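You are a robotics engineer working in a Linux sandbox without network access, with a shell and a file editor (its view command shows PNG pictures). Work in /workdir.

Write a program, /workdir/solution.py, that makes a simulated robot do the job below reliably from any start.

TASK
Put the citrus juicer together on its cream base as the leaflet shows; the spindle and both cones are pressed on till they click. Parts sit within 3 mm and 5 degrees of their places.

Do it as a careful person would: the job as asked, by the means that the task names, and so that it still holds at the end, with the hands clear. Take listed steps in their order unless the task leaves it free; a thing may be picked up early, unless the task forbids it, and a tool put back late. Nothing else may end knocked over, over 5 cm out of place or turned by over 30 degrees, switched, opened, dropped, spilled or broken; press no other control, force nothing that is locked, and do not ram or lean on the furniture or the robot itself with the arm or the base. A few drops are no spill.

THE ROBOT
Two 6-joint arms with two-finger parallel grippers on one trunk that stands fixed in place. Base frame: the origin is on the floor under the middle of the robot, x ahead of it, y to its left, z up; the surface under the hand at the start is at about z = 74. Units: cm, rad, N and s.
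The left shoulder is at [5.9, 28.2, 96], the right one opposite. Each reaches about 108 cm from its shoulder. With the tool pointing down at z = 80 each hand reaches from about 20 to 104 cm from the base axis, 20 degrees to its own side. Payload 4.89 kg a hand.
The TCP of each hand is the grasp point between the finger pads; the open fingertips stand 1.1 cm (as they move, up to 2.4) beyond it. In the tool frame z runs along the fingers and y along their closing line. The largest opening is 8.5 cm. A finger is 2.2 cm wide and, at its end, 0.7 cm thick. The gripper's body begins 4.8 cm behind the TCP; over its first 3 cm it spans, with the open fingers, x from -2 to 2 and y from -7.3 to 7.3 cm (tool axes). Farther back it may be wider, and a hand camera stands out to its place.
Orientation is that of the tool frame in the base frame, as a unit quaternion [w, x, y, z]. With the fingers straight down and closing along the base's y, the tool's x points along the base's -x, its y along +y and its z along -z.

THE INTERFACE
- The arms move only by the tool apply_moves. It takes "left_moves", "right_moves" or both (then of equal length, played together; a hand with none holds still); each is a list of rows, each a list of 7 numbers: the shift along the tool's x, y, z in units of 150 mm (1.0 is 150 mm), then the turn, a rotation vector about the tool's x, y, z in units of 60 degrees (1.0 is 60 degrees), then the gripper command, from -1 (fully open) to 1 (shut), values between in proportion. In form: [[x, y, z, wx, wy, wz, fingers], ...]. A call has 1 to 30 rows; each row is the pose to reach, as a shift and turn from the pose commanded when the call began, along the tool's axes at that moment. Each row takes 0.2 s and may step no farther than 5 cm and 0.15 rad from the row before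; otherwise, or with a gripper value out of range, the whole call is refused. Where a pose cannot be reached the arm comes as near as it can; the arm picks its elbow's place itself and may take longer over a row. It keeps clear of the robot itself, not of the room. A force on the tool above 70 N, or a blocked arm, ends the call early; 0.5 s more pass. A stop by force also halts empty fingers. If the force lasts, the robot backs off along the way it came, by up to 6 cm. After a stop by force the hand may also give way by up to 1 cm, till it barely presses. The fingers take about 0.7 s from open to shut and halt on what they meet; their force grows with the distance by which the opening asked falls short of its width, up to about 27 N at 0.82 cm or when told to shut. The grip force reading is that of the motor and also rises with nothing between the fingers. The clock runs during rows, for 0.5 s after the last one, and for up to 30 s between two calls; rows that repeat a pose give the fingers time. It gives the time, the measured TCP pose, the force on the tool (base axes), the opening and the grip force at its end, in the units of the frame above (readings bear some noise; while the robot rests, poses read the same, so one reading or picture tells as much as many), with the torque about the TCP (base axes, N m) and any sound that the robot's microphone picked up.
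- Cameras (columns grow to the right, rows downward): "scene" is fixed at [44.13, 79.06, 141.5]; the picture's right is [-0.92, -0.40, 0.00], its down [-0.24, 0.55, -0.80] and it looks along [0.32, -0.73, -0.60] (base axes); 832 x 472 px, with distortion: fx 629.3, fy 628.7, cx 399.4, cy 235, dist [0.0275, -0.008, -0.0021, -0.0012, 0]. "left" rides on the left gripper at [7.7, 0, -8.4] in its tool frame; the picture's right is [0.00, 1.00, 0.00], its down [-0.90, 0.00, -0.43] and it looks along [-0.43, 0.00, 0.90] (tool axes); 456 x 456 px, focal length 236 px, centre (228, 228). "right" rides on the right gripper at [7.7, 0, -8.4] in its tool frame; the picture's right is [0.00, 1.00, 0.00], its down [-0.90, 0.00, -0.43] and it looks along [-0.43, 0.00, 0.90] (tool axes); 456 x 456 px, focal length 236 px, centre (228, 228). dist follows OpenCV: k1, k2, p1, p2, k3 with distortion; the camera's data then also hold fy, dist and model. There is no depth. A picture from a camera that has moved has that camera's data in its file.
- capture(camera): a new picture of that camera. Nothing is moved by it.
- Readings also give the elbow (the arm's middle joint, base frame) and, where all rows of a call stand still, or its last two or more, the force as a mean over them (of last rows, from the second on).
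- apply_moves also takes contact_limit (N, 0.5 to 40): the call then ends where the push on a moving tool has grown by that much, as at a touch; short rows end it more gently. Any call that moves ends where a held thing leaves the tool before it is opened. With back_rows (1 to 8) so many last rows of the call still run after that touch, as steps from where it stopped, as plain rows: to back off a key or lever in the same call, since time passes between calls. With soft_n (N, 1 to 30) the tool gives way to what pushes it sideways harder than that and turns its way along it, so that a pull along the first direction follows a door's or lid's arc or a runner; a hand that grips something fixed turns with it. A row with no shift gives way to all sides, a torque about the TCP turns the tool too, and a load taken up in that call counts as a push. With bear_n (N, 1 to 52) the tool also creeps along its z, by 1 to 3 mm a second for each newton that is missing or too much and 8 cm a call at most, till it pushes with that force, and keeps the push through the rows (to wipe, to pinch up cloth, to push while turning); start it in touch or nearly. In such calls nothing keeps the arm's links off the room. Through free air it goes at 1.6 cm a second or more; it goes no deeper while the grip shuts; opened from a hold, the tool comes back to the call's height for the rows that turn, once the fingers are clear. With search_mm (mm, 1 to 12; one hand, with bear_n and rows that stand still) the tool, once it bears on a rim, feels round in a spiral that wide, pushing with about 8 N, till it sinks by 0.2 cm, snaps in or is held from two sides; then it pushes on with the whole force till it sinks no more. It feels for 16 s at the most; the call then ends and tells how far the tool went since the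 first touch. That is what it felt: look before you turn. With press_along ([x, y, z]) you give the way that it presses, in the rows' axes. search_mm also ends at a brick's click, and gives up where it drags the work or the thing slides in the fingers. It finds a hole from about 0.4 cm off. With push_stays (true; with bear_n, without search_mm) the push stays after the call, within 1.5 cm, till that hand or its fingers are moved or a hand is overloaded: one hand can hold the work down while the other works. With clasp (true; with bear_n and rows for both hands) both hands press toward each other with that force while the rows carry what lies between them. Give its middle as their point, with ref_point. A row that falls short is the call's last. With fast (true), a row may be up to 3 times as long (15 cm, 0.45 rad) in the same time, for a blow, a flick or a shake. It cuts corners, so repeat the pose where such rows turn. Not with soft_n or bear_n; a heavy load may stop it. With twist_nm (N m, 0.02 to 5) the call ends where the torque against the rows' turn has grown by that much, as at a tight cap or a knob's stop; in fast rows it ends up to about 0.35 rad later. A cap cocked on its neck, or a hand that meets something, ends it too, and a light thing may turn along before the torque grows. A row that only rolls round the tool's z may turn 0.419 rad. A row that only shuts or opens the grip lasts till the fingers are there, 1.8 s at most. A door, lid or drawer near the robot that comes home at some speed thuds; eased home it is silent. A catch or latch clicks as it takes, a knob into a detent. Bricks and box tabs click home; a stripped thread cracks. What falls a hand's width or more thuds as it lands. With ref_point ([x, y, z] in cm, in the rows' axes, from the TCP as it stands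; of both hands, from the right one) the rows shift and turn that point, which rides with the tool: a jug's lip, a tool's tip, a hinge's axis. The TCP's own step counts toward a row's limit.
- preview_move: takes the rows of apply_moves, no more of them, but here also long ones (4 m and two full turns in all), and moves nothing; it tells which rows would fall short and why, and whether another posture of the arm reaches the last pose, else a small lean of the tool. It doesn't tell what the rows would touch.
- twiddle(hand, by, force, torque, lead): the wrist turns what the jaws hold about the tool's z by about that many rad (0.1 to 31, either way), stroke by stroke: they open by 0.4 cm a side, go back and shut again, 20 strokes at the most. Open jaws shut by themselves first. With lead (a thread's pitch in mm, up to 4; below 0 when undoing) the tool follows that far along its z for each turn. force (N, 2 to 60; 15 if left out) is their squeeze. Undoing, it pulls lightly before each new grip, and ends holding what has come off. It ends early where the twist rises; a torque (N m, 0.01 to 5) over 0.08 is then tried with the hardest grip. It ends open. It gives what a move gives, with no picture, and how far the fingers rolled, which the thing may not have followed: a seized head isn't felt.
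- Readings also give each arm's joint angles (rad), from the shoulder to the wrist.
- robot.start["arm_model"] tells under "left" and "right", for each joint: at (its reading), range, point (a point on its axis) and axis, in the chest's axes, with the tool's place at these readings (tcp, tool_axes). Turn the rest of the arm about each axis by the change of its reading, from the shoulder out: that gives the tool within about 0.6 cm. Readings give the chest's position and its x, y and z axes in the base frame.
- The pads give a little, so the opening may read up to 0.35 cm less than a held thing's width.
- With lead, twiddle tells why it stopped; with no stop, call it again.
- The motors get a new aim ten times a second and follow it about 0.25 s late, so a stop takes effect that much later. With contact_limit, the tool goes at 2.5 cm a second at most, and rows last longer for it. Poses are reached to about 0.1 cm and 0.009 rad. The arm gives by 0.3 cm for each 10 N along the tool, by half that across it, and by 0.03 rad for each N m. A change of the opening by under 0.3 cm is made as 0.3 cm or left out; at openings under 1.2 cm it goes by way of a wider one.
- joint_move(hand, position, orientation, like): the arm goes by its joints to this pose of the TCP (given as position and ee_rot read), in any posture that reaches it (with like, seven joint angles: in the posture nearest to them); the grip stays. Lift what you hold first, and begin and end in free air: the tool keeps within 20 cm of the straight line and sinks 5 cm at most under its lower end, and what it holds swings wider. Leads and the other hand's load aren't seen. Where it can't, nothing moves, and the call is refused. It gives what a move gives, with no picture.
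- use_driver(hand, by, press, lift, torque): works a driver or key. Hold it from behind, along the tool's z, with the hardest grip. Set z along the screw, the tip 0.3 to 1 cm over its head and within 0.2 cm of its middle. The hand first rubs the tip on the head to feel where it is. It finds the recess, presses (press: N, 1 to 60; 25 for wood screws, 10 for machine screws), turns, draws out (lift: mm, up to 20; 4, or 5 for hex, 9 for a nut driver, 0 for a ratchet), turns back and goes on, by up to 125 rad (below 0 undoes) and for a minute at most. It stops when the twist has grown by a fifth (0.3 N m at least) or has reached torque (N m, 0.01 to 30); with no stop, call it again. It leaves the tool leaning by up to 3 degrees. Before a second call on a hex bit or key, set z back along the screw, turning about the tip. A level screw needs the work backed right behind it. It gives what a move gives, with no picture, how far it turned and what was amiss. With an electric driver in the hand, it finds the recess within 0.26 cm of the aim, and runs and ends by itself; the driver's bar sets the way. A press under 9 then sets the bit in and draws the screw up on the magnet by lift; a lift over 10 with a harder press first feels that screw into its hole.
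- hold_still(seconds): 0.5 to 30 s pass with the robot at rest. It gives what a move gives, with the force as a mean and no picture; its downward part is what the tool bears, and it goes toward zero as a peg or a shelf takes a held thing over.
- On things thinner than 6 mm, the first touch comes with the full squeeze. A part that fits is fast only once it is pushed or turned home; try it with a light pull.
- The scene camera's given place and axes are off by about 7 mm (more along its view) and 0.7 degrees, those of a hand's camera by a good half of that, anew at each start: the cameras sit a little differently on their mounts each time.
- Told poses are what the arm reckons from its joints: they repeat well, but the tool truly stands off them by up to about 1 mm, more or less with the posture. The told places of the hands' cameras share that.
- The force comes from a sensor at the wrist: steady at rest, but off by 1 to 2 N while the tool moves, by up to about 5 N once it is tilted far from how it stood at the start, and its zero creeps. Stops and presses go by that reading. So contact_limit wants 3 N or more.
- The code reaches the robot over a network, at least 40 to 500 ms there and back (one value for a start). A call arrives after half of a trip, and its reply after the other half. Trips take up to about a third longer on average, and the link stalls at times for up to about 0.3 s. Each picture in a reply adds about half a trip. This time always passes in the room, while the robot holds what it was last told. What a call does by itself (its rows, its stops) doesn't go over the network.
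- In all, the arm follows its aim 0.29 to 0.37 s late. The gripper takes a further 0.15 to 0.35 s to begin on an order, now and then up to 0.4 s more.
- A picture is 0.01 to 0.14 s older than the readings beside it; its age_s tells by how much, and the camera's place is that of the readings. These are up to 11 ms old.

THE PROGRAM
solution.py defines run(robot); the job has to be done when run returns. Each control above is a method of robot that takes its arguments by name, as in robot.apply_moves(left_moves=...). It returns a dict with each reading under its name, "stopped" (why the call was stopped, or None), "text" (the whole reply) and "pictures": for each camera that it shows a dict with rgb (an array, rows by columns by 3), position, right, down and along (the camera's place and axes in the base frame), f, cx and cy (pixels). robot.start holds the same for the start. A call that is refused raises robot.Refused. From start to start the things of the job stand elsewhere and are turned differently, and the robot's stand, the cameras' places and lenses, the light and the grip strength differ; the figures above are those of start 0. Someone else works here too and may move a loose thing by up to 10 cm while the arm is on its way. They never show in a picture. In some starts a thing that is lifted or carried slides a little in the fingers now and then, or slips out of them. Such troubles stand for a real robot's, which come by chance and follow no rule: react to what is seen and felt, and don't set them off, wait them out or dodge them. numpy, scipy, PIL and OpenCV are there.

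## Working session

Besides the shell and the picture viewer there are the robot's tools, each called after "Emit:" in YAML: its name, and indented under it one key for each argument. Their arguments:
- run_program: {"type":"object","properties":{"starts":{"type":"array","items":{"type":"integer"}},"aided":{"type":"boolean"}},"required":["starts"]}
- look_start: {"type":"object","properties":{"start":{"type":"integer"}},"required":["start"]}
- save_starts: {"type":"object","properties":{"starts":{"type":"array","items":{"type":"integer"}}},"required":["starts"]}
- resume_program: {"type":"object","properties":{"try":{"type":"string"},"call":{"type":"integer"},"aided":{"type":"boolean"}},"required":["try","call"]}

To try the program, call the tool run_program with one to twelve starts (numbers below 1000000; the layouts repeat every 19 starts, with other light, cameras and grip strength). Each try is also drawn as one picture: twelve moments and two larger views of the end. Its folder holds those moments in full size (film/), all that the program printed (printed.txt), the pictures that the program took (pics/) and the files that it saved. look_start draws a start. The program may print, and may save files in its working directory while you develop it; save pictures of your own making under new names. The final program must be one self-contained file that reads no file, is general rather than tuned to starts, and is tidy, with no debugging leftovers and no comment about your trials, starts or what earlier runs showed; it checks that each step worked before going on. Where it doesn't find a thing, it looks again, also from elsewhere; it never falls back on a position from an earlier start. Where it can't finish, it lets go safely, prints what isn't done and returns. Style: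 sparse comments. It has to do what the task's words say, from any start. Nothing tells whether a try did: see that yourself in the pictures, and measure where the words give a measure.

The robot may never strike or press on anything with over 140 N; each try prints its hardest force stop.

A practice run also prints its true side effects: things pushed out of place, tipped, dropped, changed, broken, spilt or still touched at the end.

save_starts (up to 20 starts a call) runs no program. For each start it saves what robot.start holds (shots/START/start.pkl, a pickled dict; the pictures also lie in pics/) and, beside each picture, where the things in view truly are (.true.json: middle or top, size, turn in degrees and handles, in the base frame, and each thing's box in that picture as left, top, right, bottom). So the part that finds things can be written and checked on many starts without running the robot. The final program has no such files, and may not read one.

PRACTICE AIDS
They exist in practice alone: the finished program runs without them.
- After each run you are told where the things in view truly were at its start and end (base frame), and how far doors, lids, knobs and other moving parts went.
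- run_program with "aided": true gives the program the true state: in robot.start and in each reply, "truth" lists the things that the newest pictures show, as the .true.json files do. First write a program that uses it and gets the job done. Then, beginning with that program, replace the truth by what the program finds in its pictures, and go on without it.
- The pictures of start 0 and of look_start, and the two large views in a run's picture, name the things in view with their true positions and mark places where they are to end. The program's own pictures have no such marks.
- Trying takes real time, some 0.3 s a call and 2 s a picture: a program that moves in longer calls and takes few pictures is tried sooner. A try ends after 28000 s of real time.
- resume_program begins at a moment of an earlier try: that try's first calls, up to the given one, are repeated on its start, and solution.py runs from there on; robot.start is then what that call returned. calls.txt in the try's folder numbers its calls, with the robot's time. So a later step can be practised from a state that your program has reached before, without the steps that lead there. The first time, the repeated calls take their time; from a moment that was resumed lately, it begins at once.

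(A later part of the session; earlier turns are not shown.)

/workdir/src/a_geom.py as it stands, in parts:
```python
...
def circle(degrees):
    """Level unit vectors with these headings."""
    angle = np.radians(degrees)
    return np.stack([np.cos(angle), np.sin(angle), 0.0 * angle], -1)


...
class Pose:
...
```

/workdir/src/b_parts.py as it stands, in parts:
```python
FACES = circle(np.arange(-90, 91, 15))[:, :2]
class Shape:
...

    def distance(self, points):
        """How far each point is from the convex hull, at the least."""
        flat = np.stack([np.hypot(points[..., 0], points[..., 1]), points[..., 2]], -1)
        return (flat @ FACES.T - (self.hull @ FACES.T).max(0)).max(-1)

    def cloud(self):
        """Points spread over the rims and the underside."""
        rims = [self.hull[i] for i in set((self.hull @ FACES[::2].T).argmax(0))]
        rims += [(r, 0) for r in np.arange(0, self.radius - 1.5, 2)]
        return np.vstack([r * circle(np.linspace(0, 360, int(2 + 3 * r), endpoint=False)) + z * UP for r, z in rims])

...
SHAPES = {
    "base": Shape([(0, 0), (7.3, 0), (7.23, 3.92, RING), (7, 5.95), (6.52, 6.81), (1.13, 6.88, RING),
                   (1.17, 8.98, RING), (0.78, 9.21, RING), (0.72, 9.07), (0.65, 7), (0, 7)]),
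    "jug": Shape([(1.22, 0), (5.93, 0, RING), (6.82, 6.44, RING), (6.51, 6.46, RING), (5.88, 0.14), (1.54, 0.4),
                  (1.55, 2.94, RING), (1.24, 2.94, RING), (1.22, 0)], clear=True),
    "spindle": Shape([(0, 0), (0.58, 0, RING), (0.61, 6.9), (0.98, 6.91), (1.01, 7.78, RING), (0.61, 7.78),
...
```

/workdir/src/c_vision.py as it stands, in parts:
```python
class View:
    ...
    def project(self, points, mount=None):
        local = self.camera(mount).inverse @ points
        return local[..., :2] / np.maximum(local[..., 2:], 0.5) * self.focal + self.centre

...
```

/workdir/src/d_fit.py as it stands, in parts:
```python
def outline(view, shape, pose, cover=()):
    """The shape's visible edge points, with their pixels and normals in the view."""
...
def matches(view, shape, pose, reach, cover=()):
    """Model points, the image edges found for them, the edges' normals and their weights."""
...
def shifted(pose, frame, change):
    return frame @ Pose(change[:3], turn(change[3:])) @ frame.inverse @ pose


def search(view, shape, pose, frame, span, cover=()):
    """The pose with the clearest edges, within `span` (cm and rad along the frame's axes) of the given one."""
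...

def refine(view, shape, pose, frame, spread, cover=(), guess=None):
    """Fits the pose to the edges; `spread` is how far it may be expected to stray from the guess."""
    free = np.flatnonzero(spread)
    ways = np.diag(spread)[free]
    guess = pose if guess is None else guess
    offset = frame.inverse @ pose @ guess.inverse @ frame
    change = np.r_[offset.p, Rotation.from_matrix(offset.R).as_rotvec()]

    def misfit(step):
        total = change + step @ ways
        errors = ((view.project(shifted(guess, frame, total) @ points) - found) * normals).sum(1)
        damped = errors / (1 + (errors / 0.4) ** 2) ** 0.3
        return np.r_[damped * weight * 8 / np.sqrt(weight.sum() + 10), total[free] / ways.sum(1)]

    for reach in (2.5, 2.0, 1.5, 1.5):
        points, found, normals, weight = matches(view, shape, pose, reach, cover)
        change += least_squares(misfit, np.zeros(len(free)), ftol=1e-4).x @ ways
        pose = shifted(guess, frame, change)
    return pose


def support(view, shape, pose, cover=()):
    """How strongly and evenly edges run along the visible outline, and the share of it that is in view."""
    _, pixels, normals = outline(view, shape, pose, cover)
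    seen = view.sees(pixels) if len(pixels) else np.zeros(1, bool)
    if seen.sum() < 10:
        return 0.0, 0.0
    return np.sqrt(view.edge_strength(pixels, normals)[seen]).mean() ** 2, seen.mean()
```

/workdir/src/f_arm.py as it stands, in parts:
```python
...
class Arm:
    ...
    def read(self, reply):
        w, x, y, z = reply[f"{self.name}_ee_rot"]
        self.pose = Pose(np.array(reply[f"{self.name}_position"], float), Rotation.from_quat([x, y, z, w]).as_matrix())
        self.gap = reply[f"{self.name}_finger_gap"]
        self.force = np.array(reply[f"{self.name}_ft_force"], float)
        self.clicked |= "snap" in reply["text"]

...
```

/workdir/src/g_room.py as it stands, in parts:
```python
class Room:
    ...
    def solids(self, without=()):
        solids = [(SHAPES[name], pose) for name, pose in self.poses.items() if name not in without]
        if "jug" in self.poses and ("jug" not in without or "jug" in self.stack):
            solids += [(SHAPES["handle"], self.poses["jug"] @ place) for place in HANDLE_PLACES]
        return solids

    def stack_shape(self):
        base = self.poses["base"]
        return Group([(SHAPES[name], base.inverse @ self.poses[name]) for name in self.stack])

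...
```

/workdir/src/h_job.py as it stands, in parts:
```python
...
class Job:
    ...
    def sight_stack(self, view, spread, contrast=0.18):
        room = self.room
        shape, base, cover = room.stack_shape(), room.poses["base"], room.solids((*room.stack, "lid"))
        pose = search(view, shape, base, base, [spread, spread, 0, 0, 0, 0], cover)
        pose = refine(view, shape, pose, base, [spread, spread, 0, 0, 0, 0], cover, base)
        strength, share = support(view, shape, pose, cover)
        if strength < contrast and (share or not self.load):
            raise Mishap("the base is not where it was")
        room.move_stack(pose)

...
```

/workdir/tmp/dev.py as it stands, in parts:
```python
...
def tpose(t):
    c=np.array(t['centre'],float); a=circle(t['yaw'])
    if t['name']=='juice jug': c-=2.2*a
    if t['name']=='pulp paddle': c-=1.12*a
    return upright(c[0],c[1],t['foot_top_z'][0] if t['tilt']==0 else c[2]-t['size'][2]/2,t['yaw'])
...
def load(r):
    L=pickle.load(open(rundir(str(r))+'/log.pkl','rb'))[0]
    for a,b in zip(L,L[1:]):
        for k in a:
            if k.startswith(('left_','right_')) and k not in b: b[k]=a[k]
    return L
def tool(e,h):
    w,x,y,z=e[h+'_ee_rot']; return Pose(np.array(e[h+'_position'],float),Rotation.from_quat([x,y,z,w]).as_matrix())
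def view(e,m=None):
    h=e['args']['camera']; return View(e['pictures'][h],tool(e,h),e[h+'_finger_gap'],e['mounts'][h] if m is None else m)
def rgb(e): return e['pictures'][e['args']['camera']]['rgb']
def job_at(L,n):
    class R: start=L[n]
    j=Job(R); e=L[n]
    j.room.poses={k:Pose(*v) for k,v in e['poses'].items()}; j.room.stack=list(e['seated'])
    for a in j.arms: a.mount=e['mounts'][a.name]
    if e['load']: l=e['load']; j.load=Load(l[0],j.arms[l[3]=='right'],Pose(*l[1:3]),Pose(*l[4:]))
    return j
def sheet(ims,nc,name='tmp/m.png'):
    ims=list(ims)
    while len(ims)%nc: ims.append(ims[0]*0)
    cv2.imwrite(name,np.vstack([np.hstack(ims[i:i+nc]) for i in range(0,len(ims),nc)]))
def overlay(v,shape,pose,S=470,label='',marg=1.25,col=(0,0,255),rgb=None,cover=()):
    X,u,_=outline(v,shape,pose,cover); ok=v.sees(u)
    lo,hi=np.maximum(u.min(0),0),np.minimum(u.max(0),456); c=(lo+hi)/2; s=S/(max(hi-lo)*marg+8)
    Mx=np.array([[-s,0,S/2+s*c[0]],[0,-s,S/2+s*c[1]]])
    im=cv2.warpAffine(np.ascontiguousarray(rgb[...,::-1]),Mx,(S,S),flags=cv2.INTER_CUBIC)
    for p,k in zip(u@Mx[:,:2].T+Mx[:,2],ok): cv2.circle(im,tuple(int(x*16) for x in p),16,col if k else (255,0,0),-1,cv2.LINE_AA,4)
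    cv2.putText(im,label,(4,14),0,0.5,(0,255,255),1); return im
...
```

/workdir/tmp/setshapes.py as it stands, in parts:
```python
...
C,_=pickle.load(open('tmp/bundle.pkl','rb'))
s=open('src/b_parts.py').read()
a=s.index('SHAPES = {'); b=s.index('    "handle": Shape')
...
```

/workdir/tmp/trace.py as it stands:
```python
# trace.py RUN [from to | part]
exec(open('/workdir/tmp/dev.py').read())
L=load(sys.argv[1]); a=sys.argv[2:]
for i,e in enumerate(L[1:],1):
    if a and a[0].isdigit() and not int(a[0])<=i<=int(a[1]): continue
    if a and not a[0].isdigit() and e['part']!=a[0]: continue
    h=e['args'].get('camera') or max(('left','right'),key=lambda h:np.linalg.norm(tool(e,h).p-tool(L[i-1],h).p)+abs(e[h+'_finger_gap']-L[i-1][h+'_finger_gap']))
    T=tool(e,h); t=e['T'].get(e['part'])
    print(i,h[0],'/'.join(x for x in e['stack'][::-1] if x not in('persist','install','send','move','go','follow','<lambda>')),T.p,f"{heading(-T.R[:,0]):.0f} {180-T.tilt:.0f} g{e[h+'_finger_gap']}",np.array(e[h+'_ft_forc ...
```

```bash
cd /workdir && cat > tmp/fs.py <<'EOF'
exec(open('/workdir/tmp/dev.py').read())
L=load(sys.argv[1]); ims=[]
for i,e in enumerate(L[:-1]):
    if e['call']=='capture' and 'find_stack' in e['stack']:
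        j=job_at(L,i); room=j.room; v=view(e)
        shape,base,cover=room.stack_shape(),room.poses['base'],room.solids((*room.stack,'lid'))
        nb=Pose(*L[i+1]['poses']['base'])
        sp=11 if v.tool.p[2]>105 else 1
        pose=search(v,shape,base,base,[sp,sp,0,0,0,0],cover); p2=refine(v,shape,pose,base,[sp,sp,0,0,0,0],cover,base)
        print(i,v.tool.p,base.p,tpose(e['T']['base']).p,'known %.2f'%support(v,shape,base,cover)[0],pose.p,p2.p,'%.2f'%support(v,shape,p2,cover)[0])
        ims.append(overlay(v,shape,p2,S=400,rgb=rgb(e),cover=cover,marg=2.5))
sheet(ims[:4],4)
EOF
timeout 200 python3 tmp/fs.py 016_start38
```

```text
107 [ 75.91   5.06 109.9 ] [75.99  5.01 73.97] [76.  5. 74.] known 0.44 [75.99  5.01 73.97] [75.96  5.07 73.97] 0.43
109 [75.96  5.01 99.92] [75.96  5.07 73.97] [76.  5. 74.] known 0.36 [75.96  5.07 73.97] [76.    5.01 73.97] 0.37
121 [ 76.02   4.95 109.87] [76.    5.01 73.97] [76.  5. 74.] known 0.41 [76.    5.01 73.97] [75.95  5.06 73.97] 0.41
123 [75.9   5.06 99.99] [75.95  5.06 73.97] [76.  5. 74.] known 0.38 [75.95  5.06 73.97] [75.99  5.05 73.97] 0.38
135 [ 75.99   5.04 110.01] [75.99  5.05 73.97] [76.  5. 74.] known 0.44 [75.99  5.05 73.97] [75.96  5.09 73.97] 0.44
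137 [75.96  4.99 99.83] [75.96  5.09 73.97] [76.  5. 74.] known 0.38 [75.96  5.09 73.97] [75.99  5.04 73.97] 0.40
149 [ 75.94   5.03 109.98] [75.99  5.04 73.97] [76.  5. 74.] known 0.43 [75.99  5.04 73.97] [75.97  5.07 73.97] 0.42
151 [76.03  5.08 99.94] [75.97  5.07 73.97] [76.  5. 74.] known 0.37 [75.97  5.07 73.97] [76.01  5.02 73.97] 0.38
163 [ 76.01   4.96 109.95] [76.01  5.02 73.97] [76.  5. 74.] known 0.42 [76.01  5.02 73.97] [75.97  5.06 73.97] 0.42
165 [75.89  5.11 99.9 ] [75.97  5.06 73.97] [76.  5. 74.] known 0.37 [75.97  5.06 73.97] [76.02  5.05 73.97] 0.36
177 [ 75.92   5.07 110.01] [76.02  5.05 73.97] [76.  5. 74.] known 0.45 [76.02  5.05 73.97] [75.97  5.07 73.97] 0.45
179 [76.02  5.05 99.91] [75.97  5.07 73.97] [76.  5. 74.] known 0.37 [75.97  5.07 73.97] [75.98  5.01 73.97] 0.39
191 [ 75.92   4.97 109.97] [75.98  5.01 73.97] [76.  5. 74.] known 0.45 [75.98  5.01 73.97] [76.    5.07 73.97] 0.44
193 [76.    5.15 99.88] [76.    5.07 73.97] [76.  5. 74.] known 0.38 [76.    5.07 73.97] [75.99  5.03 73.97] 0.39
202 [ 75.96   4.89 110.01] [75.99  5.03 73.97] [76.  5. 74.] known 0.43 [75.99  5.03 73.97] [75.94  5.06 73.97] 0.42
204 [75.96  5.09 99.88] [75.94  5.06 73.97] [76.  5. 74.] known 0.36 [75.94  5.06 73.97] [76.01  5.02 73.97] 0.37
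215 [ 76.02   4.98 110.06] [76.01  5.02 73.97] [76.  5. 74.] known 0.45 [76.01  5.02 73.97] [76.    5.06 73.97] 0.45
217 [76.04  5.14 99.83] [76.    5.06 73.97] [76.  5. 74.] known 0.38 [76.    5.06 73.97] [75.99  5.01 73.97] 0.38
229 [ 75.92   5.09 110.05] [75.99  5.01 73.97] [76.  5. 74.] known 0.44 [75.99  5.01 73.97] [75.98  5.09 73.97] 0.43
231 [76.05  5.03 99.79] [75.98  5.09 73.97] [76.  5. 74.] known 0.36 [75.98  4.89 73.97] [76.    4.99 73.97] 0.38
243 [ 75.89   4.99 110.01] [76.    4.99 73.97] [76.  5. 74.] known 0.42 [76.    4.99 73.97] [75.96  5.08 73.97] 0.42
245 [76.    5.14 99.88] [75.96  5.08 73.97] [76.  5. 74.] known 0.36 [75.96  5.08 73.97] [76.    5.05 73.97] 0.37
257 [ 76.06   4.97 110.01] [76.    5.05 73.97] [76.  5. 74.] known 0.46 [76.    5.05 73.97] [75.97  5.05 73.97] 0.46
259 [75.98  5.07 99.86] [75.97  5.05 73.97] [76.  5. 74.] known 0.38 [75.97  5.05 73.97] [76.    5.01 73.97] 0.39
271 [ 75.97   4.96 110.04] [76.    5.01 73.97] [76.  5. 74.] known 0.42 [76.    5.01 73.97] [75.96  5.08 73.97] 0.42
273 [75.99  5.07 99.79] [75.96  5.08 73.97] [76.  5. 74.] known 0.38 [75.96  5.08 73.97] [75.99  5.04 73.97] 0.38
```

```bash
cd /workdir && timeout 100 python3 tmp/trace.py 016_start38 110 122 | cut -c1-150; timeout 100 python3 tmp/trace.py 016_start39 spindle | cut -c1-170 | sed -n '25,50p'; cat > tmp/pics.py <<'EOF'
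# pics.py RUN n n.. : pictures with the believed pose of the current part
exec(open('/workdir/tmp/dev.py').read())
ims=[]
for a in sys.argv[1:]:
    if not a.isdigit(): L=load(a); continue
    i=int(a)
    while L[i]['call']!='capture': i+=1
    e=L[i]; v=view(e); im=np.ascontiguousarray(rgb(e)[...,::-1]); k=e['part']; P=L[i+1]['poses']
    if k in P:
        for u in outline(v,SHAPES[k],Pose(*P[k]))[1]: cv2.circle(im,(int(u[0]+.5),int(u[1]+.5)),0,(0,0,255),-1)
    cv2.putText(im,f"{i} {k}",(4,14),0,0.5,(0,255,255),1); ims.append(im)
sheet(ims,min(3,len(ims)))
EOF
```

```text
110 l find_again/find/look_from/travel [ 75.96   5.   111.89] -28 0 g8.51 [-0.  0. -0.] (array([78.  , 31.  , 69.45]), 87)
111 l find_again/find/look_from/travel [ 65.92  35.98 112.19] -0 8 g8.51 [-0. -0.  0.] (array([78.  , 31.  , 69.45]), 87)
112 l find_again/find/look_from/look [ 65.92  35.98 112.19] -0 8 g8.51 [-0. -0.  0.] (array([78.  , 31.  , 69.45]), 87)
113 l find_again/find/look_from/travel [ 84.01  29.96 112.  ] 0 14 g8.51 [-0. -0.  0.] (array([78.  , 31.  , 69.45]), 87)
114 l find_again/find/look_from/travel [ 84.07  30.01 108.07] -0 15 g8.51 [ 0. -0.  1.] (array([78.  , 31.  , 69.45]), 87)
115 l find_again/find/look_from/look [ 84.07  30.01 108.07] -0 15 g8.51 [ 0. -0.  1.] (array([78.  , 31.  , 69.45]), 87)
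116 l put_on/travel [ 74.34   5.65 108.18] -20 65 g8.51 [1. 0. 1.] (array([78.  , 31.  , 69.45]), 87)
117 l put_on/travel [74.29  5.62 93.99] -20 65 g8.51 [1. 0. 1.] (array([78.  , 31.  , 69.45]), 87)
118 l put_on/look [74.29  5.62 93.99] -20 65 g8.51 [1. 0. 1.] (array([78.  , 31.  , 69.45]), 87)
119 l find_again/find_stack/look_from/travel [ 74.24   5.71 109.98] -20 65 g8.51 [ 1. -0. -0.] (array([78.  , 31.  , 69.45]), 87)
120 l find_again/find_stack/look_from/travel [ 76.02   4.95 109.87] 7 0 g8.51 [-0. -0.  0.] (array([78.  , 31.  , 69.45]), 87)
121 l find_again/find_stack/look_from/look [ 76.02   4.95 109.87] 7 0 g8.51 [-0. -0.  0.] (array([78.  , 31.  , 69.45]), 87)
122 l find_again/find_stack/look_from/travel [75.9   5.06 99.99] 7 0 g8.51 [0. 1. 0.] (array([78.  , 31.  , 69.45]), 87)
90 l find_again/find_stack/look_from/travel [76.17 11.56 99.9 ] -24 0 g8.48 [0. 0. 0.] (array([63.7 , 45.5 , 69.45]), 87)
91 l find_again/find_stack/look_from/look [76.17 11.56 99.9 ] -24 0 g8.48 [0. 0. 0.] (array([63.7 , 45.5 , 69.45]), 87)
92 l find_again/find/look_from/travel [ 76.2   11.53 111.99] -24 0 g8.48 [-0.  0.  0.] (array([63.7 , 45.5 , 69.45]), 87)
93 l find_again/find/look_from/travel [ 65.96  36.04 112.07] 0 8 g8.48 [-0.  0. -1.] (array([63.7 , 45.5 , 69.45]), 87)
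94 l find_again/find/look_from/look [ 65.96  36.04 112.07] 0 8 g8.48 [-0.  0. -1.] (array([63.7 , 45.5 , 69.45]), 87)
95 l find_again/find/look_from/travel [ 84.04  29.89 111.96] -0 15 g8.48 [-1. -0.  0.] (array([63.7 , 45.5 , 69.45]), 87)
96 l find_again/find/look_from/travel [ 83.94  30.01 108.01] -0 15 g8.48 [-0.  0.  0.] (array([63.7 , 45.5 , 69.45]), 87)
97 l find_again/find/look_from/look [ 83.94  30.01 108.01] -0 15 g8.48 [-0.  0.  0.] (array([63.7 , 45.5 , 69.45]), 87)
98 l put_on/travel [ 75.39  11.66 108.01] -9 30 g8.48 [-1.  0. -1.] (array([63.7 , 45.5 , 69.45]), 87)
99 l put_on/travel [75.38 11.67 94.73] -10 30 g8.48 [-0. -0. -1.] (array([63.7 , 45.5 , 69.45]), 87)
100 l put_on/look [75.38 11.67 94.73] -10 30 g8.48 [-0. -0. -1.] (array([63.7 , 45.5 , 69.45]), 87)
101 l put_on/pick/grip [75.38 11.68 94.72] -10 30 g3.04 [-1. -0. -0.] (array([63.7 , 45.5 , 69.45]), 87)
102 l put_on/pick/travel [64.39 41.22 94.77] 79 49 g3.04 [-0. -0. -0.] (array([63.7 , 45.5 , 69.45]), 87)
103 l put_on/pick/travel [60.96 50.02 94.8 ] 122 57 g3.04 [-0. -0. -1.] (array([63.7 , 45.5 , 69.45]), 87)
104 l put_on/pick/travel [61.05 50.11 82.35] 121 57 g3.04 [ 0. -0.  0.] (array([63.7 , 45.5 , 69.45]), 87)
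105 l put_on/pick/sight/look [61.05 50.11 82.35] 121 57 g3.04 [ 0. -0.  0.] (array([63.7 , 45.5 , 69.45]), 87)
106 l put_on/pick [61.09 50.07 79.33] 119 57 g3.04 [-1.  0. -1.] (array([63.7 , 45.5 , 69.45]), 87)
107 l put_on/pick/sight/look [61.09 50.07 79.33] 119 57 g3.04 [-1.  0. -1.] (array([63.7 , 45.5 , 69.45]), 87)
108 l put_on/pick [61.2  50.04 79.43] 119 57 g3.04 [-1.  0. -1.] (array([63.7 , 45.5 , 69.45]), 87)
109 l put_on/pick [61.16 50.01 76.22] 119 56 g3.09 [-0. -0.  1.] (array([63.7 , 45.5 , 69.45]), 87) stopped in row 7 (left hand): the force on the too
110 l find_again/find_stack/look_from/travel [ 61.24  49.93 110.  ] 119 56 g3.04 [-1.  0. -1.] (array([63.7 , 45.5 , 69.45]), 87)
111 l find_again/find_stack/look_from/travel [ 73.68  17.89 109.97] 29 9 g3.04 [-0.  0. -0.] (array([63.7 , 45.5 , 69.45]), 87)
112 l find_again/find_stack/look_from/travel [ 76.09  11.55 109.96] 11 0 g3.04 [-0.  1. -0.] (array([63.7 , 45.5 , 69.45]), 87)
113 l find_again/find_stack/look_from/grip [ 76.08  11.55 109.98] 11 0 g8.53 [-0.  0. -0.] (array([63.7 , 45.5 , 69.45]), 87)
114 l find_again/find_stack/look_from/look [ 76.08  11.55 109.98] 11 0 g8.53 [-0.  0. -0.] (array([63.7 , 45.5 , 69.45]), 87)
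115 l find_again/find_stack/look_from/travel [76.24 11.59 99.98] 12 0 g8.53 [ 0. -0.  0.] (array([63.7 , 45.5 , 69.45]), 87)
```

```bash
cd /workdir && timeout 100 python3 tmp/trace.py 016_start41 | grep -v "travel\|survey\|calibr" | cut -c1-150 | awk 'NR>120' | grep -n "spindle\|" | sed -n '1,200p' | grep -v "find_again\|sight\|press" | head -90
```

```text
1:251 l put_on/bring/bring/look [ 81.58  11.76 100.22] 71 60 g1.92 [-0. -1. -0.] (array([81.6 , 12.  , 91.55]), 32)
2:252 l free_hands [ 71.52  38.19 100.13] -4 25 g1.92 [ 0.  0. -0.] (array([74.7 , 37.7 , 94.45]), 112)
3:253 l free_hands [ 69.78  42.11 100.19] -18 27 g1.92 [0. 1. 0.] (array([72.9 , 41.2 , 94.75]), 118)
4:254 l free_hands [69.9  42.05 80.49] -18 27 g1.92 [0. 1. 0.] (array([73.  , 41.1 , 75.15]), 118)
5:255 l free_hands/set_down/lower [69.79 42.07 80.47] -18 27 g1.92 [0. 0. 0.] (array([72.9 , 41.2 , 75.05]), 118)
6:256 l free_hands/set_down/lower [69.84 42.06 76.98] -18 27 g1.92 [-0.  1.  2.] (array([72.9 , 41.2 , 71.55]), 118) stopped in row 17 (left hand): the 
7:257 l free_hands/set_down/release/grip [69.84 42.06 76.98] -18 27 g3.44 [-0.  0.  1.] (array([72.9 , 41.2 , 71.55]), 118)
8:258 l free_hands/set_down/release [69.8  42.09 80.71] -18 27 g3.44 [-0.  0.  0.] (array([72.9 , 41.2 , 71.55]), 118)
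24:307 l put_on/look [81.44 11.62 94.25] 70 60 g8.52 [ 0. -1.  0.] (array([72.9 , 41.2 , 71.55]), 118)
25:308 l put_on/pick/grip [81.49 11.65 94.25] 70 60 g2.96 [ 0. -1.  0.] (array([72.9 , 41.2 , 71.55]), 118)
27:313 l put_on/pick [68.9  42.1  79.77] -14 27 g2.96 [1. 1. 0.] (array([72.9 , 41.2 , 71.55]), 118)
29:315 l put_on/pick [68.76 42.16 79.76] -15 27 g2.96 [0. 1. 0.] (array([72.9 , 41.2 , 71.55]), 118)
30:316 l put_on/pick [68.88 42.13 76.93] -15 27 g2.96 [1. 0. 0.] (array([72.9 , 41.2 , 71.55]), 118)
32:318 l put_on/pick [69.57 41.98 76.95] -21 27 g2.96 [0. 1. 0.] (array([72.9 , 41.2 , 71.55]), 118)
33:319 l put_on/pick/grip [69.55 41.98 76.95] -21 27 g1.88 [-0.  1.  0.] (array([72.9 , 40.9 , 71.55]), 118)
34:320 l put_on/pick [69.56 41.97 78.92] -21 27 g1.88 [ 0.  1. -1.] (array([72.9 , 40.9 , 73.55]), 118)
35:325 l put_on/bring/bring/look [ 81.61  11.81 100.32] 70 59 g1.88 [-0. -1. -1.] (array([81.5 , 12.1 , 91.35]), 32)
36:326 l free_hands [ 71.07  38.1  100.2 ] -7 25 g1.88 [ 0.  0. -0.] (array([74.5 , 37.5 , 94.45]), 111)
37:327 l free_hands [ 69.59  41.96 100.29] -21 27 g1.88 [ 0.  1. -1.] (array([72.9 , 40.9 , 94.95]), 118)
38:328 l free_hands [69.62 41.94 80.52] -21 27 g1.88 [ 0.  0. -0.] (array([73.  , 40.8 , 75.15]), 118)
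39:329 l free_hands/set_down/lower [69.52 41.96 80.5 ] -21 27 g1.88 [0. 0. 0.] (array([72.9 , 40.8 , 75.15]), 118)
40:330 l free_hands/set_down/lower [69.55 41.99 76.94] -21 27 g1.84 [0. 0. 1.] (array([72.9 , 40.8 , 71.55]), 118) stopped in row 18 (left hand): the for
41:331 l free_hands/set_down/release/grip [69.55 41.99 76.94] -21 27 g3.4 [0. 0. 0.] (array([72.5 , 39.9 , 71.25]), 114)
42:332 l free_hands/set_down/release [69.58 41.97 80.75] -21 27 g3.4 [0. 1. 0.] (array([71.5 , 36.  , 69.45]), 87)
56:373 l put_on/look [81.55 11.68 94.3 ] 70 60 g8.52 [-0. -1. -0.] (array([71.6 , 36.1 , 69.45]), 87)
57:374 l put_on/pick/grip [81.51 11.67 94.29] 70 60 g3.0 [ 0. -1.  0.] (array([71.6 , 36.1 , 69.45]), 87)
59:379 l put_on/pick [67.5  38.38 79.78] -30 27 g3.0 [0. 0. 1.] (array([71.6 , 36.1 , 69.45]), 87)
61:381 l put_on/pick [67.5  38.36 79.77] -30 27 g3.0 [-0.  0.  1.] (array([71.6 , 36.1 , 69.45]), 87)
62:382 l put_on/pick [67.59 38.44 76.94] -30 27 g3.0 [0. 0. 1.] (array([71.6 , 36.1 , 69.45]), 87)
64:384 l put_on/pick [67.69 38.31 76.94] -30 27 g3.0 [0. 0. 1.] (array([71.6 , 36.1 , 69.45]), 87)
65:385 l put_on/pick/grip [67.68 38.31 76.97] -30 27 g1.2 [-0.  0.  1.] (array([71.6 , 36.  , 69.45]), 88)
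66:386 l put_on/pick [67.64 38.26 78.86] -30 27 g1.2 [ 0.  1. -1.] (array([71.6 , 35.9 , 71.35]), 87)
67:391 l put_on/bring/bring/look [ 81.62  11.82 100.25] 70 60 g1.2 [-0. -1. -1.] (array([81. , 10.1, 90.1]), 0)
68:392 l put_on/lower [ 81.62  11.82 100.23] 70 58 g1.2 [ 0. -1. -1.] (array([81.  , 10.2 , 90.05]), 2)
69:393 l put_on/lower [81.62 11.81 95.38] 70 58 g1.2 [ 0. -1. -0.] (array([81.  , 10.2 , 85.15]), 2)
70:394 l put_on/lower [81.55 11.83 93.37] 70 59 g1.2 [ 0. -1.  1.] (array([81.  , 10.2 , 83.15]), 2) stopped in row 11 (left hand): the force on the to
71:395 l put_on/lower [81.55 11.84 93.37] 70 59 g1.2 [ 0. -1.  0.] (array([81.  , 10.2 , 83.15]), 2)
72:396 l put_on/lower [81.55 11.84 93.37] 70 59 g1.2 [-0. -1.  1.] (array([81.  , 10.2 , 83.15]), 2) stopped in row 3 (left hand): the force on the too
73:397 l put_on/lower [81.53 11.9  93.92] 70 59 g1.2 [ 0. -1. -0.] (array([81.  , 10.2 , 83.75]), 2)
74:398 l put_on/lower [81.75 11.7  93.94] 71 58 g1.2 [ 0. -1. -0.] (array([81.1 , 10.1 , 83.75]), 2)
75:399 l put_on/lower [81.66 11.74 93.37] 70 58 g1.2 [-0. -1.  2.] (array([81.1 , 10.1 , 83.15]), 2) stopped in row 5 (left hand): the force on the too
76:400 l put_on/lower [81.69 11.73 93.93] 70 58 g1.2 [-0. -1. -0.] (array([81.1 , 10.1 , 83.75]), 2)
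77:401 l put_on/lower [81.63 11.85 93.95] 70 59 g1.2 [ 0. -1. -0.] (array([81.  , 10.2 , 83.75]), 2)
78:402 l put_on/lower [81.62 11.89 93.35] 70 59 g1.2 [ 0. -1.  1.] (array([81.  , 10.3 , 83.15]), 2) stopped in row 6 (left hand): the force on the too
79:403 l put_on/lower [81.62 11.91 93.94] 70 59 g1.2 [ 0. -1. -0.] (array([81.  , 10.3 , 83.75]), 2)
80:404 l put_on/lower [81.51 11.85 93.95] 71 59 g1.2 [ 0. -1. -1.] (array([80.9 , 10.2 , 83.75]), 2)
81:405 l put_on/lower [81.5  11.87 93.37] 71 59 g1.2 [ 0. -1.  1.] (array([80.9 , 10.2 , 83.15]), 2) stopped in row 5 (left hand): the force on the too
82:406 l put_on/lower [81.52 11.87 93.92] 70 58 g1.2 [ 0. -1. -0.] (array([80.9 , 10.3 , 83.75]), 2)
83:407 l put_on/lower [81.49 11.69 93.96] 70 59 g1.2 [ 0. -1. -0.] (array([80.9 , 10.1 , 83.75]), 2)
84:408 l put_on/lower [81.49 11.75 93.33] 70 59 g1.2 [-0. -2.  1.] (array([80.9 , 10.1 , 83.15]), 2) stopped in row 6 (left hand): the force on the too
85:409 l put_on/lower [81.49 11.79 93.96] 70 59 g1.2 [-0. -1. -1.] (array([80.9 , 10.1 , 83.75]), 2)
86:410 l put_on/lower [81.46 11.58 93.93] 70 58 g1.2 [ 0. -1. -0.] (array([80.9 , 10.  , 83.75]), 2)
87:411 l put_on/lower [81.54 11.6  91.3 ] 70 59 g1.2 [ 0. -1.  2.] (array([80.9 ,  9.9 , 81.15]), 1) stopped in row 14 (left hand): the force on the to
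94:418 l put_on/release/grip [81.61 11.73 91.18] 70 59 g2.76 [ 0. -1.  0.] (array([81., 10., 81.]), 0)
95:419 l put_on/release [81.51 11.63 96.22] 70 59 g2.76 [ 0. -1. -0.] (array([81., 10., 81.]), 0)
96:420 l put_on/inspect/look [81.51 11.63 96.22] 70 59 g2.76 [ 0. -1. -0.] (array([81., 10., 81.]), 0)
97:424 l put_on/look [80.96 10.07 98.28] -10 0 g2.76 [ 1.  0. -0.] (array([73.2, 27. , 74. ]), 0)
98:425 l put_on/pick/grip [80.96 10.05 98.3 ] -10 0 g4.56 [ 1.  0. -0.] (array([73.2, 27. , 74. ]), 0)
100:429 l put_on/pick [73.12 27.11 80.46] 0 0 g4.56 [ 1.  0. -0.] (array([73.2, 27. , 74. ]), 0)
102:431 l put_on/pick [73.12 27.01 80.34] -0 0 g4.56 [ 1. -0. -0.] (array([73.2, 27. , 74. ]), 0)
103:432 l put_on/pick [73.12 27.01 77.39] 0 0 g4.56 [1. 0. 0.] (array([73.2, 27. , 74. ]), 0)
105:434 l put_on/pick/grip [73.12 27.02 77.4 ] 0 0 g2.72 [ 1.  0. -0.] (array([73.2, 27. , 74. ]), 0)
106:435 l put_on/pick [73.11 27.04 79.33] 0 0 g2.72 [ 1.  0. -2.] (array([73.1, 27. , 75.9]), 0)
107:438 l put_on/bring/bring/look [80.92  9.9  97.75] -10 0 g2.72 [ 1.  0. -1.] (array([81. ,  9.9, 94.3]), 0)
108:439 l put_on/lower [80.99 10.09 97.8 ] -10 0 g2.72 [ 1.  0. -1.] (array([81. , 10.1, 94.4]), 0)
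109:440 l put_on/lower [81.02 10.1  92.87] -10 0 g2.72 [ 1.  0. -1.] (array([81. , 10.1, 89.4]), 0)
110:441 l put_on/lower [80.93 10.02 88.89] -10 0 g2.72 [1. 0. 1.] (array([81. , 10. , 85.5]), 0) stopped in row 19 (left hand): the force on the to
111:442 l put_on/release/grip [80.93 10.02 88.89] -10 0 g4.24 [1. 0. 0.] (array([81. , 10. , 85.5]), 0)
112:443 l put_on/release [80.89 10.05 92.88] -10 0 g4.24 [ 1.  0. -1.] (array([81. , 10. , 85.5]), 0)
113:444 l put_on/inspect/look [80.89 10.05 92.88] -10 0 g4.24 [ 1.  0. -1.] (array([81. , 10. , 85.5]), 0)
114:446 l put_on/look [80.91 10.04 98.26] -10 0 g4.24 [ 1.  0. -1.] (array([ 77.8, -10. ,  74. ]), 0)
115:447 l put_on/pick/grip [80.92 10.03 98.28] -10 0 g5.32 [ 1.  0. -0.] (array([ 77.8, -10. ,  74. ]), 0)
117:451 l put_on/pick [77.83 -9.98 81.2 ] -40 0 g5.32 [ 1. -0. -0.] (array([ 77.8, -10. ,  74. ]), 0)
119:453 l put_on/pick [ 77.8 -10.   81.3] -40 0 g5.32 [ 1.  0. -0.] (array([ 77.8, -10. ,  74. ]), 0)
120:454 l put_on/pick [77.77 -9.99 77.3 ] -40 0 g5.32 [ 1.  0. -0.] (array([ 77.8, -10. ,  74. ]), 0)
122:456 l put_on/pick/grip [77.78 -9.99 77.33] -40 0 g3.6 [ 1.  0. -0.] (array([ 77.8, -10.1,  74. ]), 0)
123:457 l put_on/pick [ 77.79 -10.01  79.34] -40 0 g3.6 [ 1.  0. -1.] (array([ 77.8, -10.1,  76. ]), 0)
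124:460 l put_on/bring/bring/look [80.96 10.01 97.67] -10 0 g3.6 [ 1. -0. -1.] (array([81. , 10. , 94.3]), 0)
125:461 l put_on/lower [80.94 10.   97.64] -10 1 g3.6 [ 1. -0. -1.] (array([81. , 10. , 94.3]), 0)
126:462 l put_on/lower [80.97 10.04 92.84] -10 1 g3.6 [ 1. -0. -1.] (array([81. , 10. , 89.5]), 0)
127:463 l put_on/lower [80.92 10.06 89.63] -10 0 g3.6 [1. 0. 0.] (array([80.9, 10. , 86.3]), 0) stopped in row 16 (left hand): the force on the to
128:464 l put_on/release/grip [80.92 10.06 89.63] -10 0 g5.08 [ 1. -0. -0.] (array([80.9, 10. , 86.3]), 0)
129:465 l put_on/release [80.93 10.05 94.54] -10 0 g5.08 [ 1.  0. -1.] (array([80.9, 10. , 86.3]), 0)
130:466 l put_on/inspect/look [80.93 10.05 94.54] -10 0 g5.08 [ 1.  0. -1.] (array([80.9, 10. , 86.3]), 0)
131:471 r put_on/look [80.56  9.81 98.64] 30 15 g8.52 [-1.  0. -0.] (array([ 70.48, -30.06,  74.  ]), 0)
132:472 r put_on/pick/grip [80.56  9.8  98.62] 30 15 g4.16 [-1.  0. -0.] (array([ 70.48, -30.06,  74.  ]), 0)
134:476 r put_on/pick [ 70.2  -30.33  81.24] 24 15 g4.16 [-1.  0.  0.] (array([ 70.48, -30.06,  74.  ]), 0)
136:478 r put_on/pick [ 70.1  -30.2   81.13] 24 15 g4.16 [-1.  0. -0.] (array([ 70.48, -30.06,  74.  ]), 0)
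137:479 r put_on/pick [ 70.2  -30.29  78.93] 24 15 g4.16 [-1.  0. -0.] (array([ 70.48, -30.06,  74.  ]), 0)
139:481 r put_on/pick/grip [ 70.2  -30.29  79.01] 24 15 g2.32 [0. 0. 2.] (array([ 70.48, -30.16,  74.  ]), 0)
```

```bash
cd /workdir && cp -r src src_v015 && python3 - <<'EOF'
import re
def sub(path, a, b, n=1):
    s=open(path).read(); assert s.count(a)==n,(path,a,s.count(a)); open(path,'w').write(s.replace(a,b))
def between(path,a,b,new):
    s=open(path).read(); i=s.index(a); j=s.index(b,i); open(path,'w').write(s[:i]+new+s[j:])
for f in ('src/e_find.py','src/h_job.py'):
    s=open(f).read(); open(f,'w').write(s.replace('refine(view, ','refine([view], '))
p='src/d_fit.py'
between(p,'def refine(','def support(','''def refine(views, shape, pose, frame, spread, cover=(), guess=None):
    """Fits the pose to the edges; `spread` is how far it may be expected to stray from the guess."""
    free = np.flatnonzero(spread)
    ways = np.diag(spread)[free]
    guess = pose if guess is None else guess
    offset = frame.inverse @ pose @ guess.inverse @ frame
    change = np.r_[offset.p, Rotation.from_matrix(offset.R).as_rotvec()]

    def misfit(step):
        total = change + step @ ways
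        trial, terms = shifted(guess, frame, total), [total[free] / ways.sum(1)]
        for view, (points, found, normals, weight) in zip(views, edges):
            errors = ((view.project(trial @ points) - found) * normals).sum(1)
            terms.append(errors / (1 + (errors / 0.4) ** 2) ** 0.3 * weight * 8 / np.sqrt(weight.sum() + 10))
        return np.concatenate(terms)

    for reach in (2.5, 2.0, 1.5, 1.5):
        edges = [matches(view, shape, pose, reach, cover) for view in views]
        change += least_squares(misfit, np.zeros(len(free)), ftol=1e-4).x @ ways
        pose = shifted(guess, frame, change)
    return pose


''')
p='src/b_parts.py'
between(p,'    def distance(self, points):','    def cloud(self):','''    def distance(self, points, hollow=False):
        """How far each point is from the convex hull at the least, or else from the walls of a hollow shape."""
        flat = np.stack([np.hypot(points[..., 0], points[..., 1]), points[..., 2]], -1)
        if not (hollow and self.corners[0, 0] > 1):
            return (flat @ FACES.T - (self.hull @ FACES.T).max(0)).max(-1)
        away, walls = flat[..., None, :] - self.corners[:-1], np.diff(self.corners, axis=0)
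        shares = np.clip((away * walls).sum(-1) / (walls * walls).sum(-1), 0, 1)
        return np.linalg.norm(away - shares[..., None] * walls, axis=-1).min(-1)

''')
EOF
grep -n "Shape(\[" src/b_parts.py | cut -c1-80
```

```text
105:    "base": Shape([(0, 0), (7.3, 0), (7.23, 3.92, RING), (7, 5.95), (6.52, 6
107:    "jug": Shape([(1.22, 0), (5.93, 0, RING), (6.82, 6.44, RING), (6.51, 6.4
109:    "spindle": Shape([(0, 0), (0.58, 0, RING), (0.61, 6.9), (0.98, 6.91), (1
111:    "sieve": Shape([(1.1, 0), (5.76, 0), (6.1, 2.28), (6.92, 2.21), (6.93, 2
113:    "basket": Shape([(1.5, 0), (5.1, 0), (5.7, 1.65), (6.89, 1.41), (6.9, 3.
115:    "paddle": Shape([(0.65, 1.8), (1.2, 1.8), (1.21, 3.2, RING), (0.64, 3.2,
117:    "small cone": Shape([(0, 1.6), (0.7, 1.6), (0.75, 0, RING), (2.7, 0), (2
119:    "large cone": Shape([(0, 3), (2.3, 1.4), (2.3, 0, RING), (2.92, 0), (2.9
121:    "lid": Shape([(6.3, 0), (6.3, 0.8), (7.37, 0.99), (7.37, 1.02, RING), (6
123:    "block": Shape([(0, 0), (3.49, 0), (3.49, 3.17, RING), (0.73, 3.27, RING
124:    "handle": Shape([(0, 1.2), (1.3, 1.2), (1.3, 6.0), (0, 6.0)], clear=True
```

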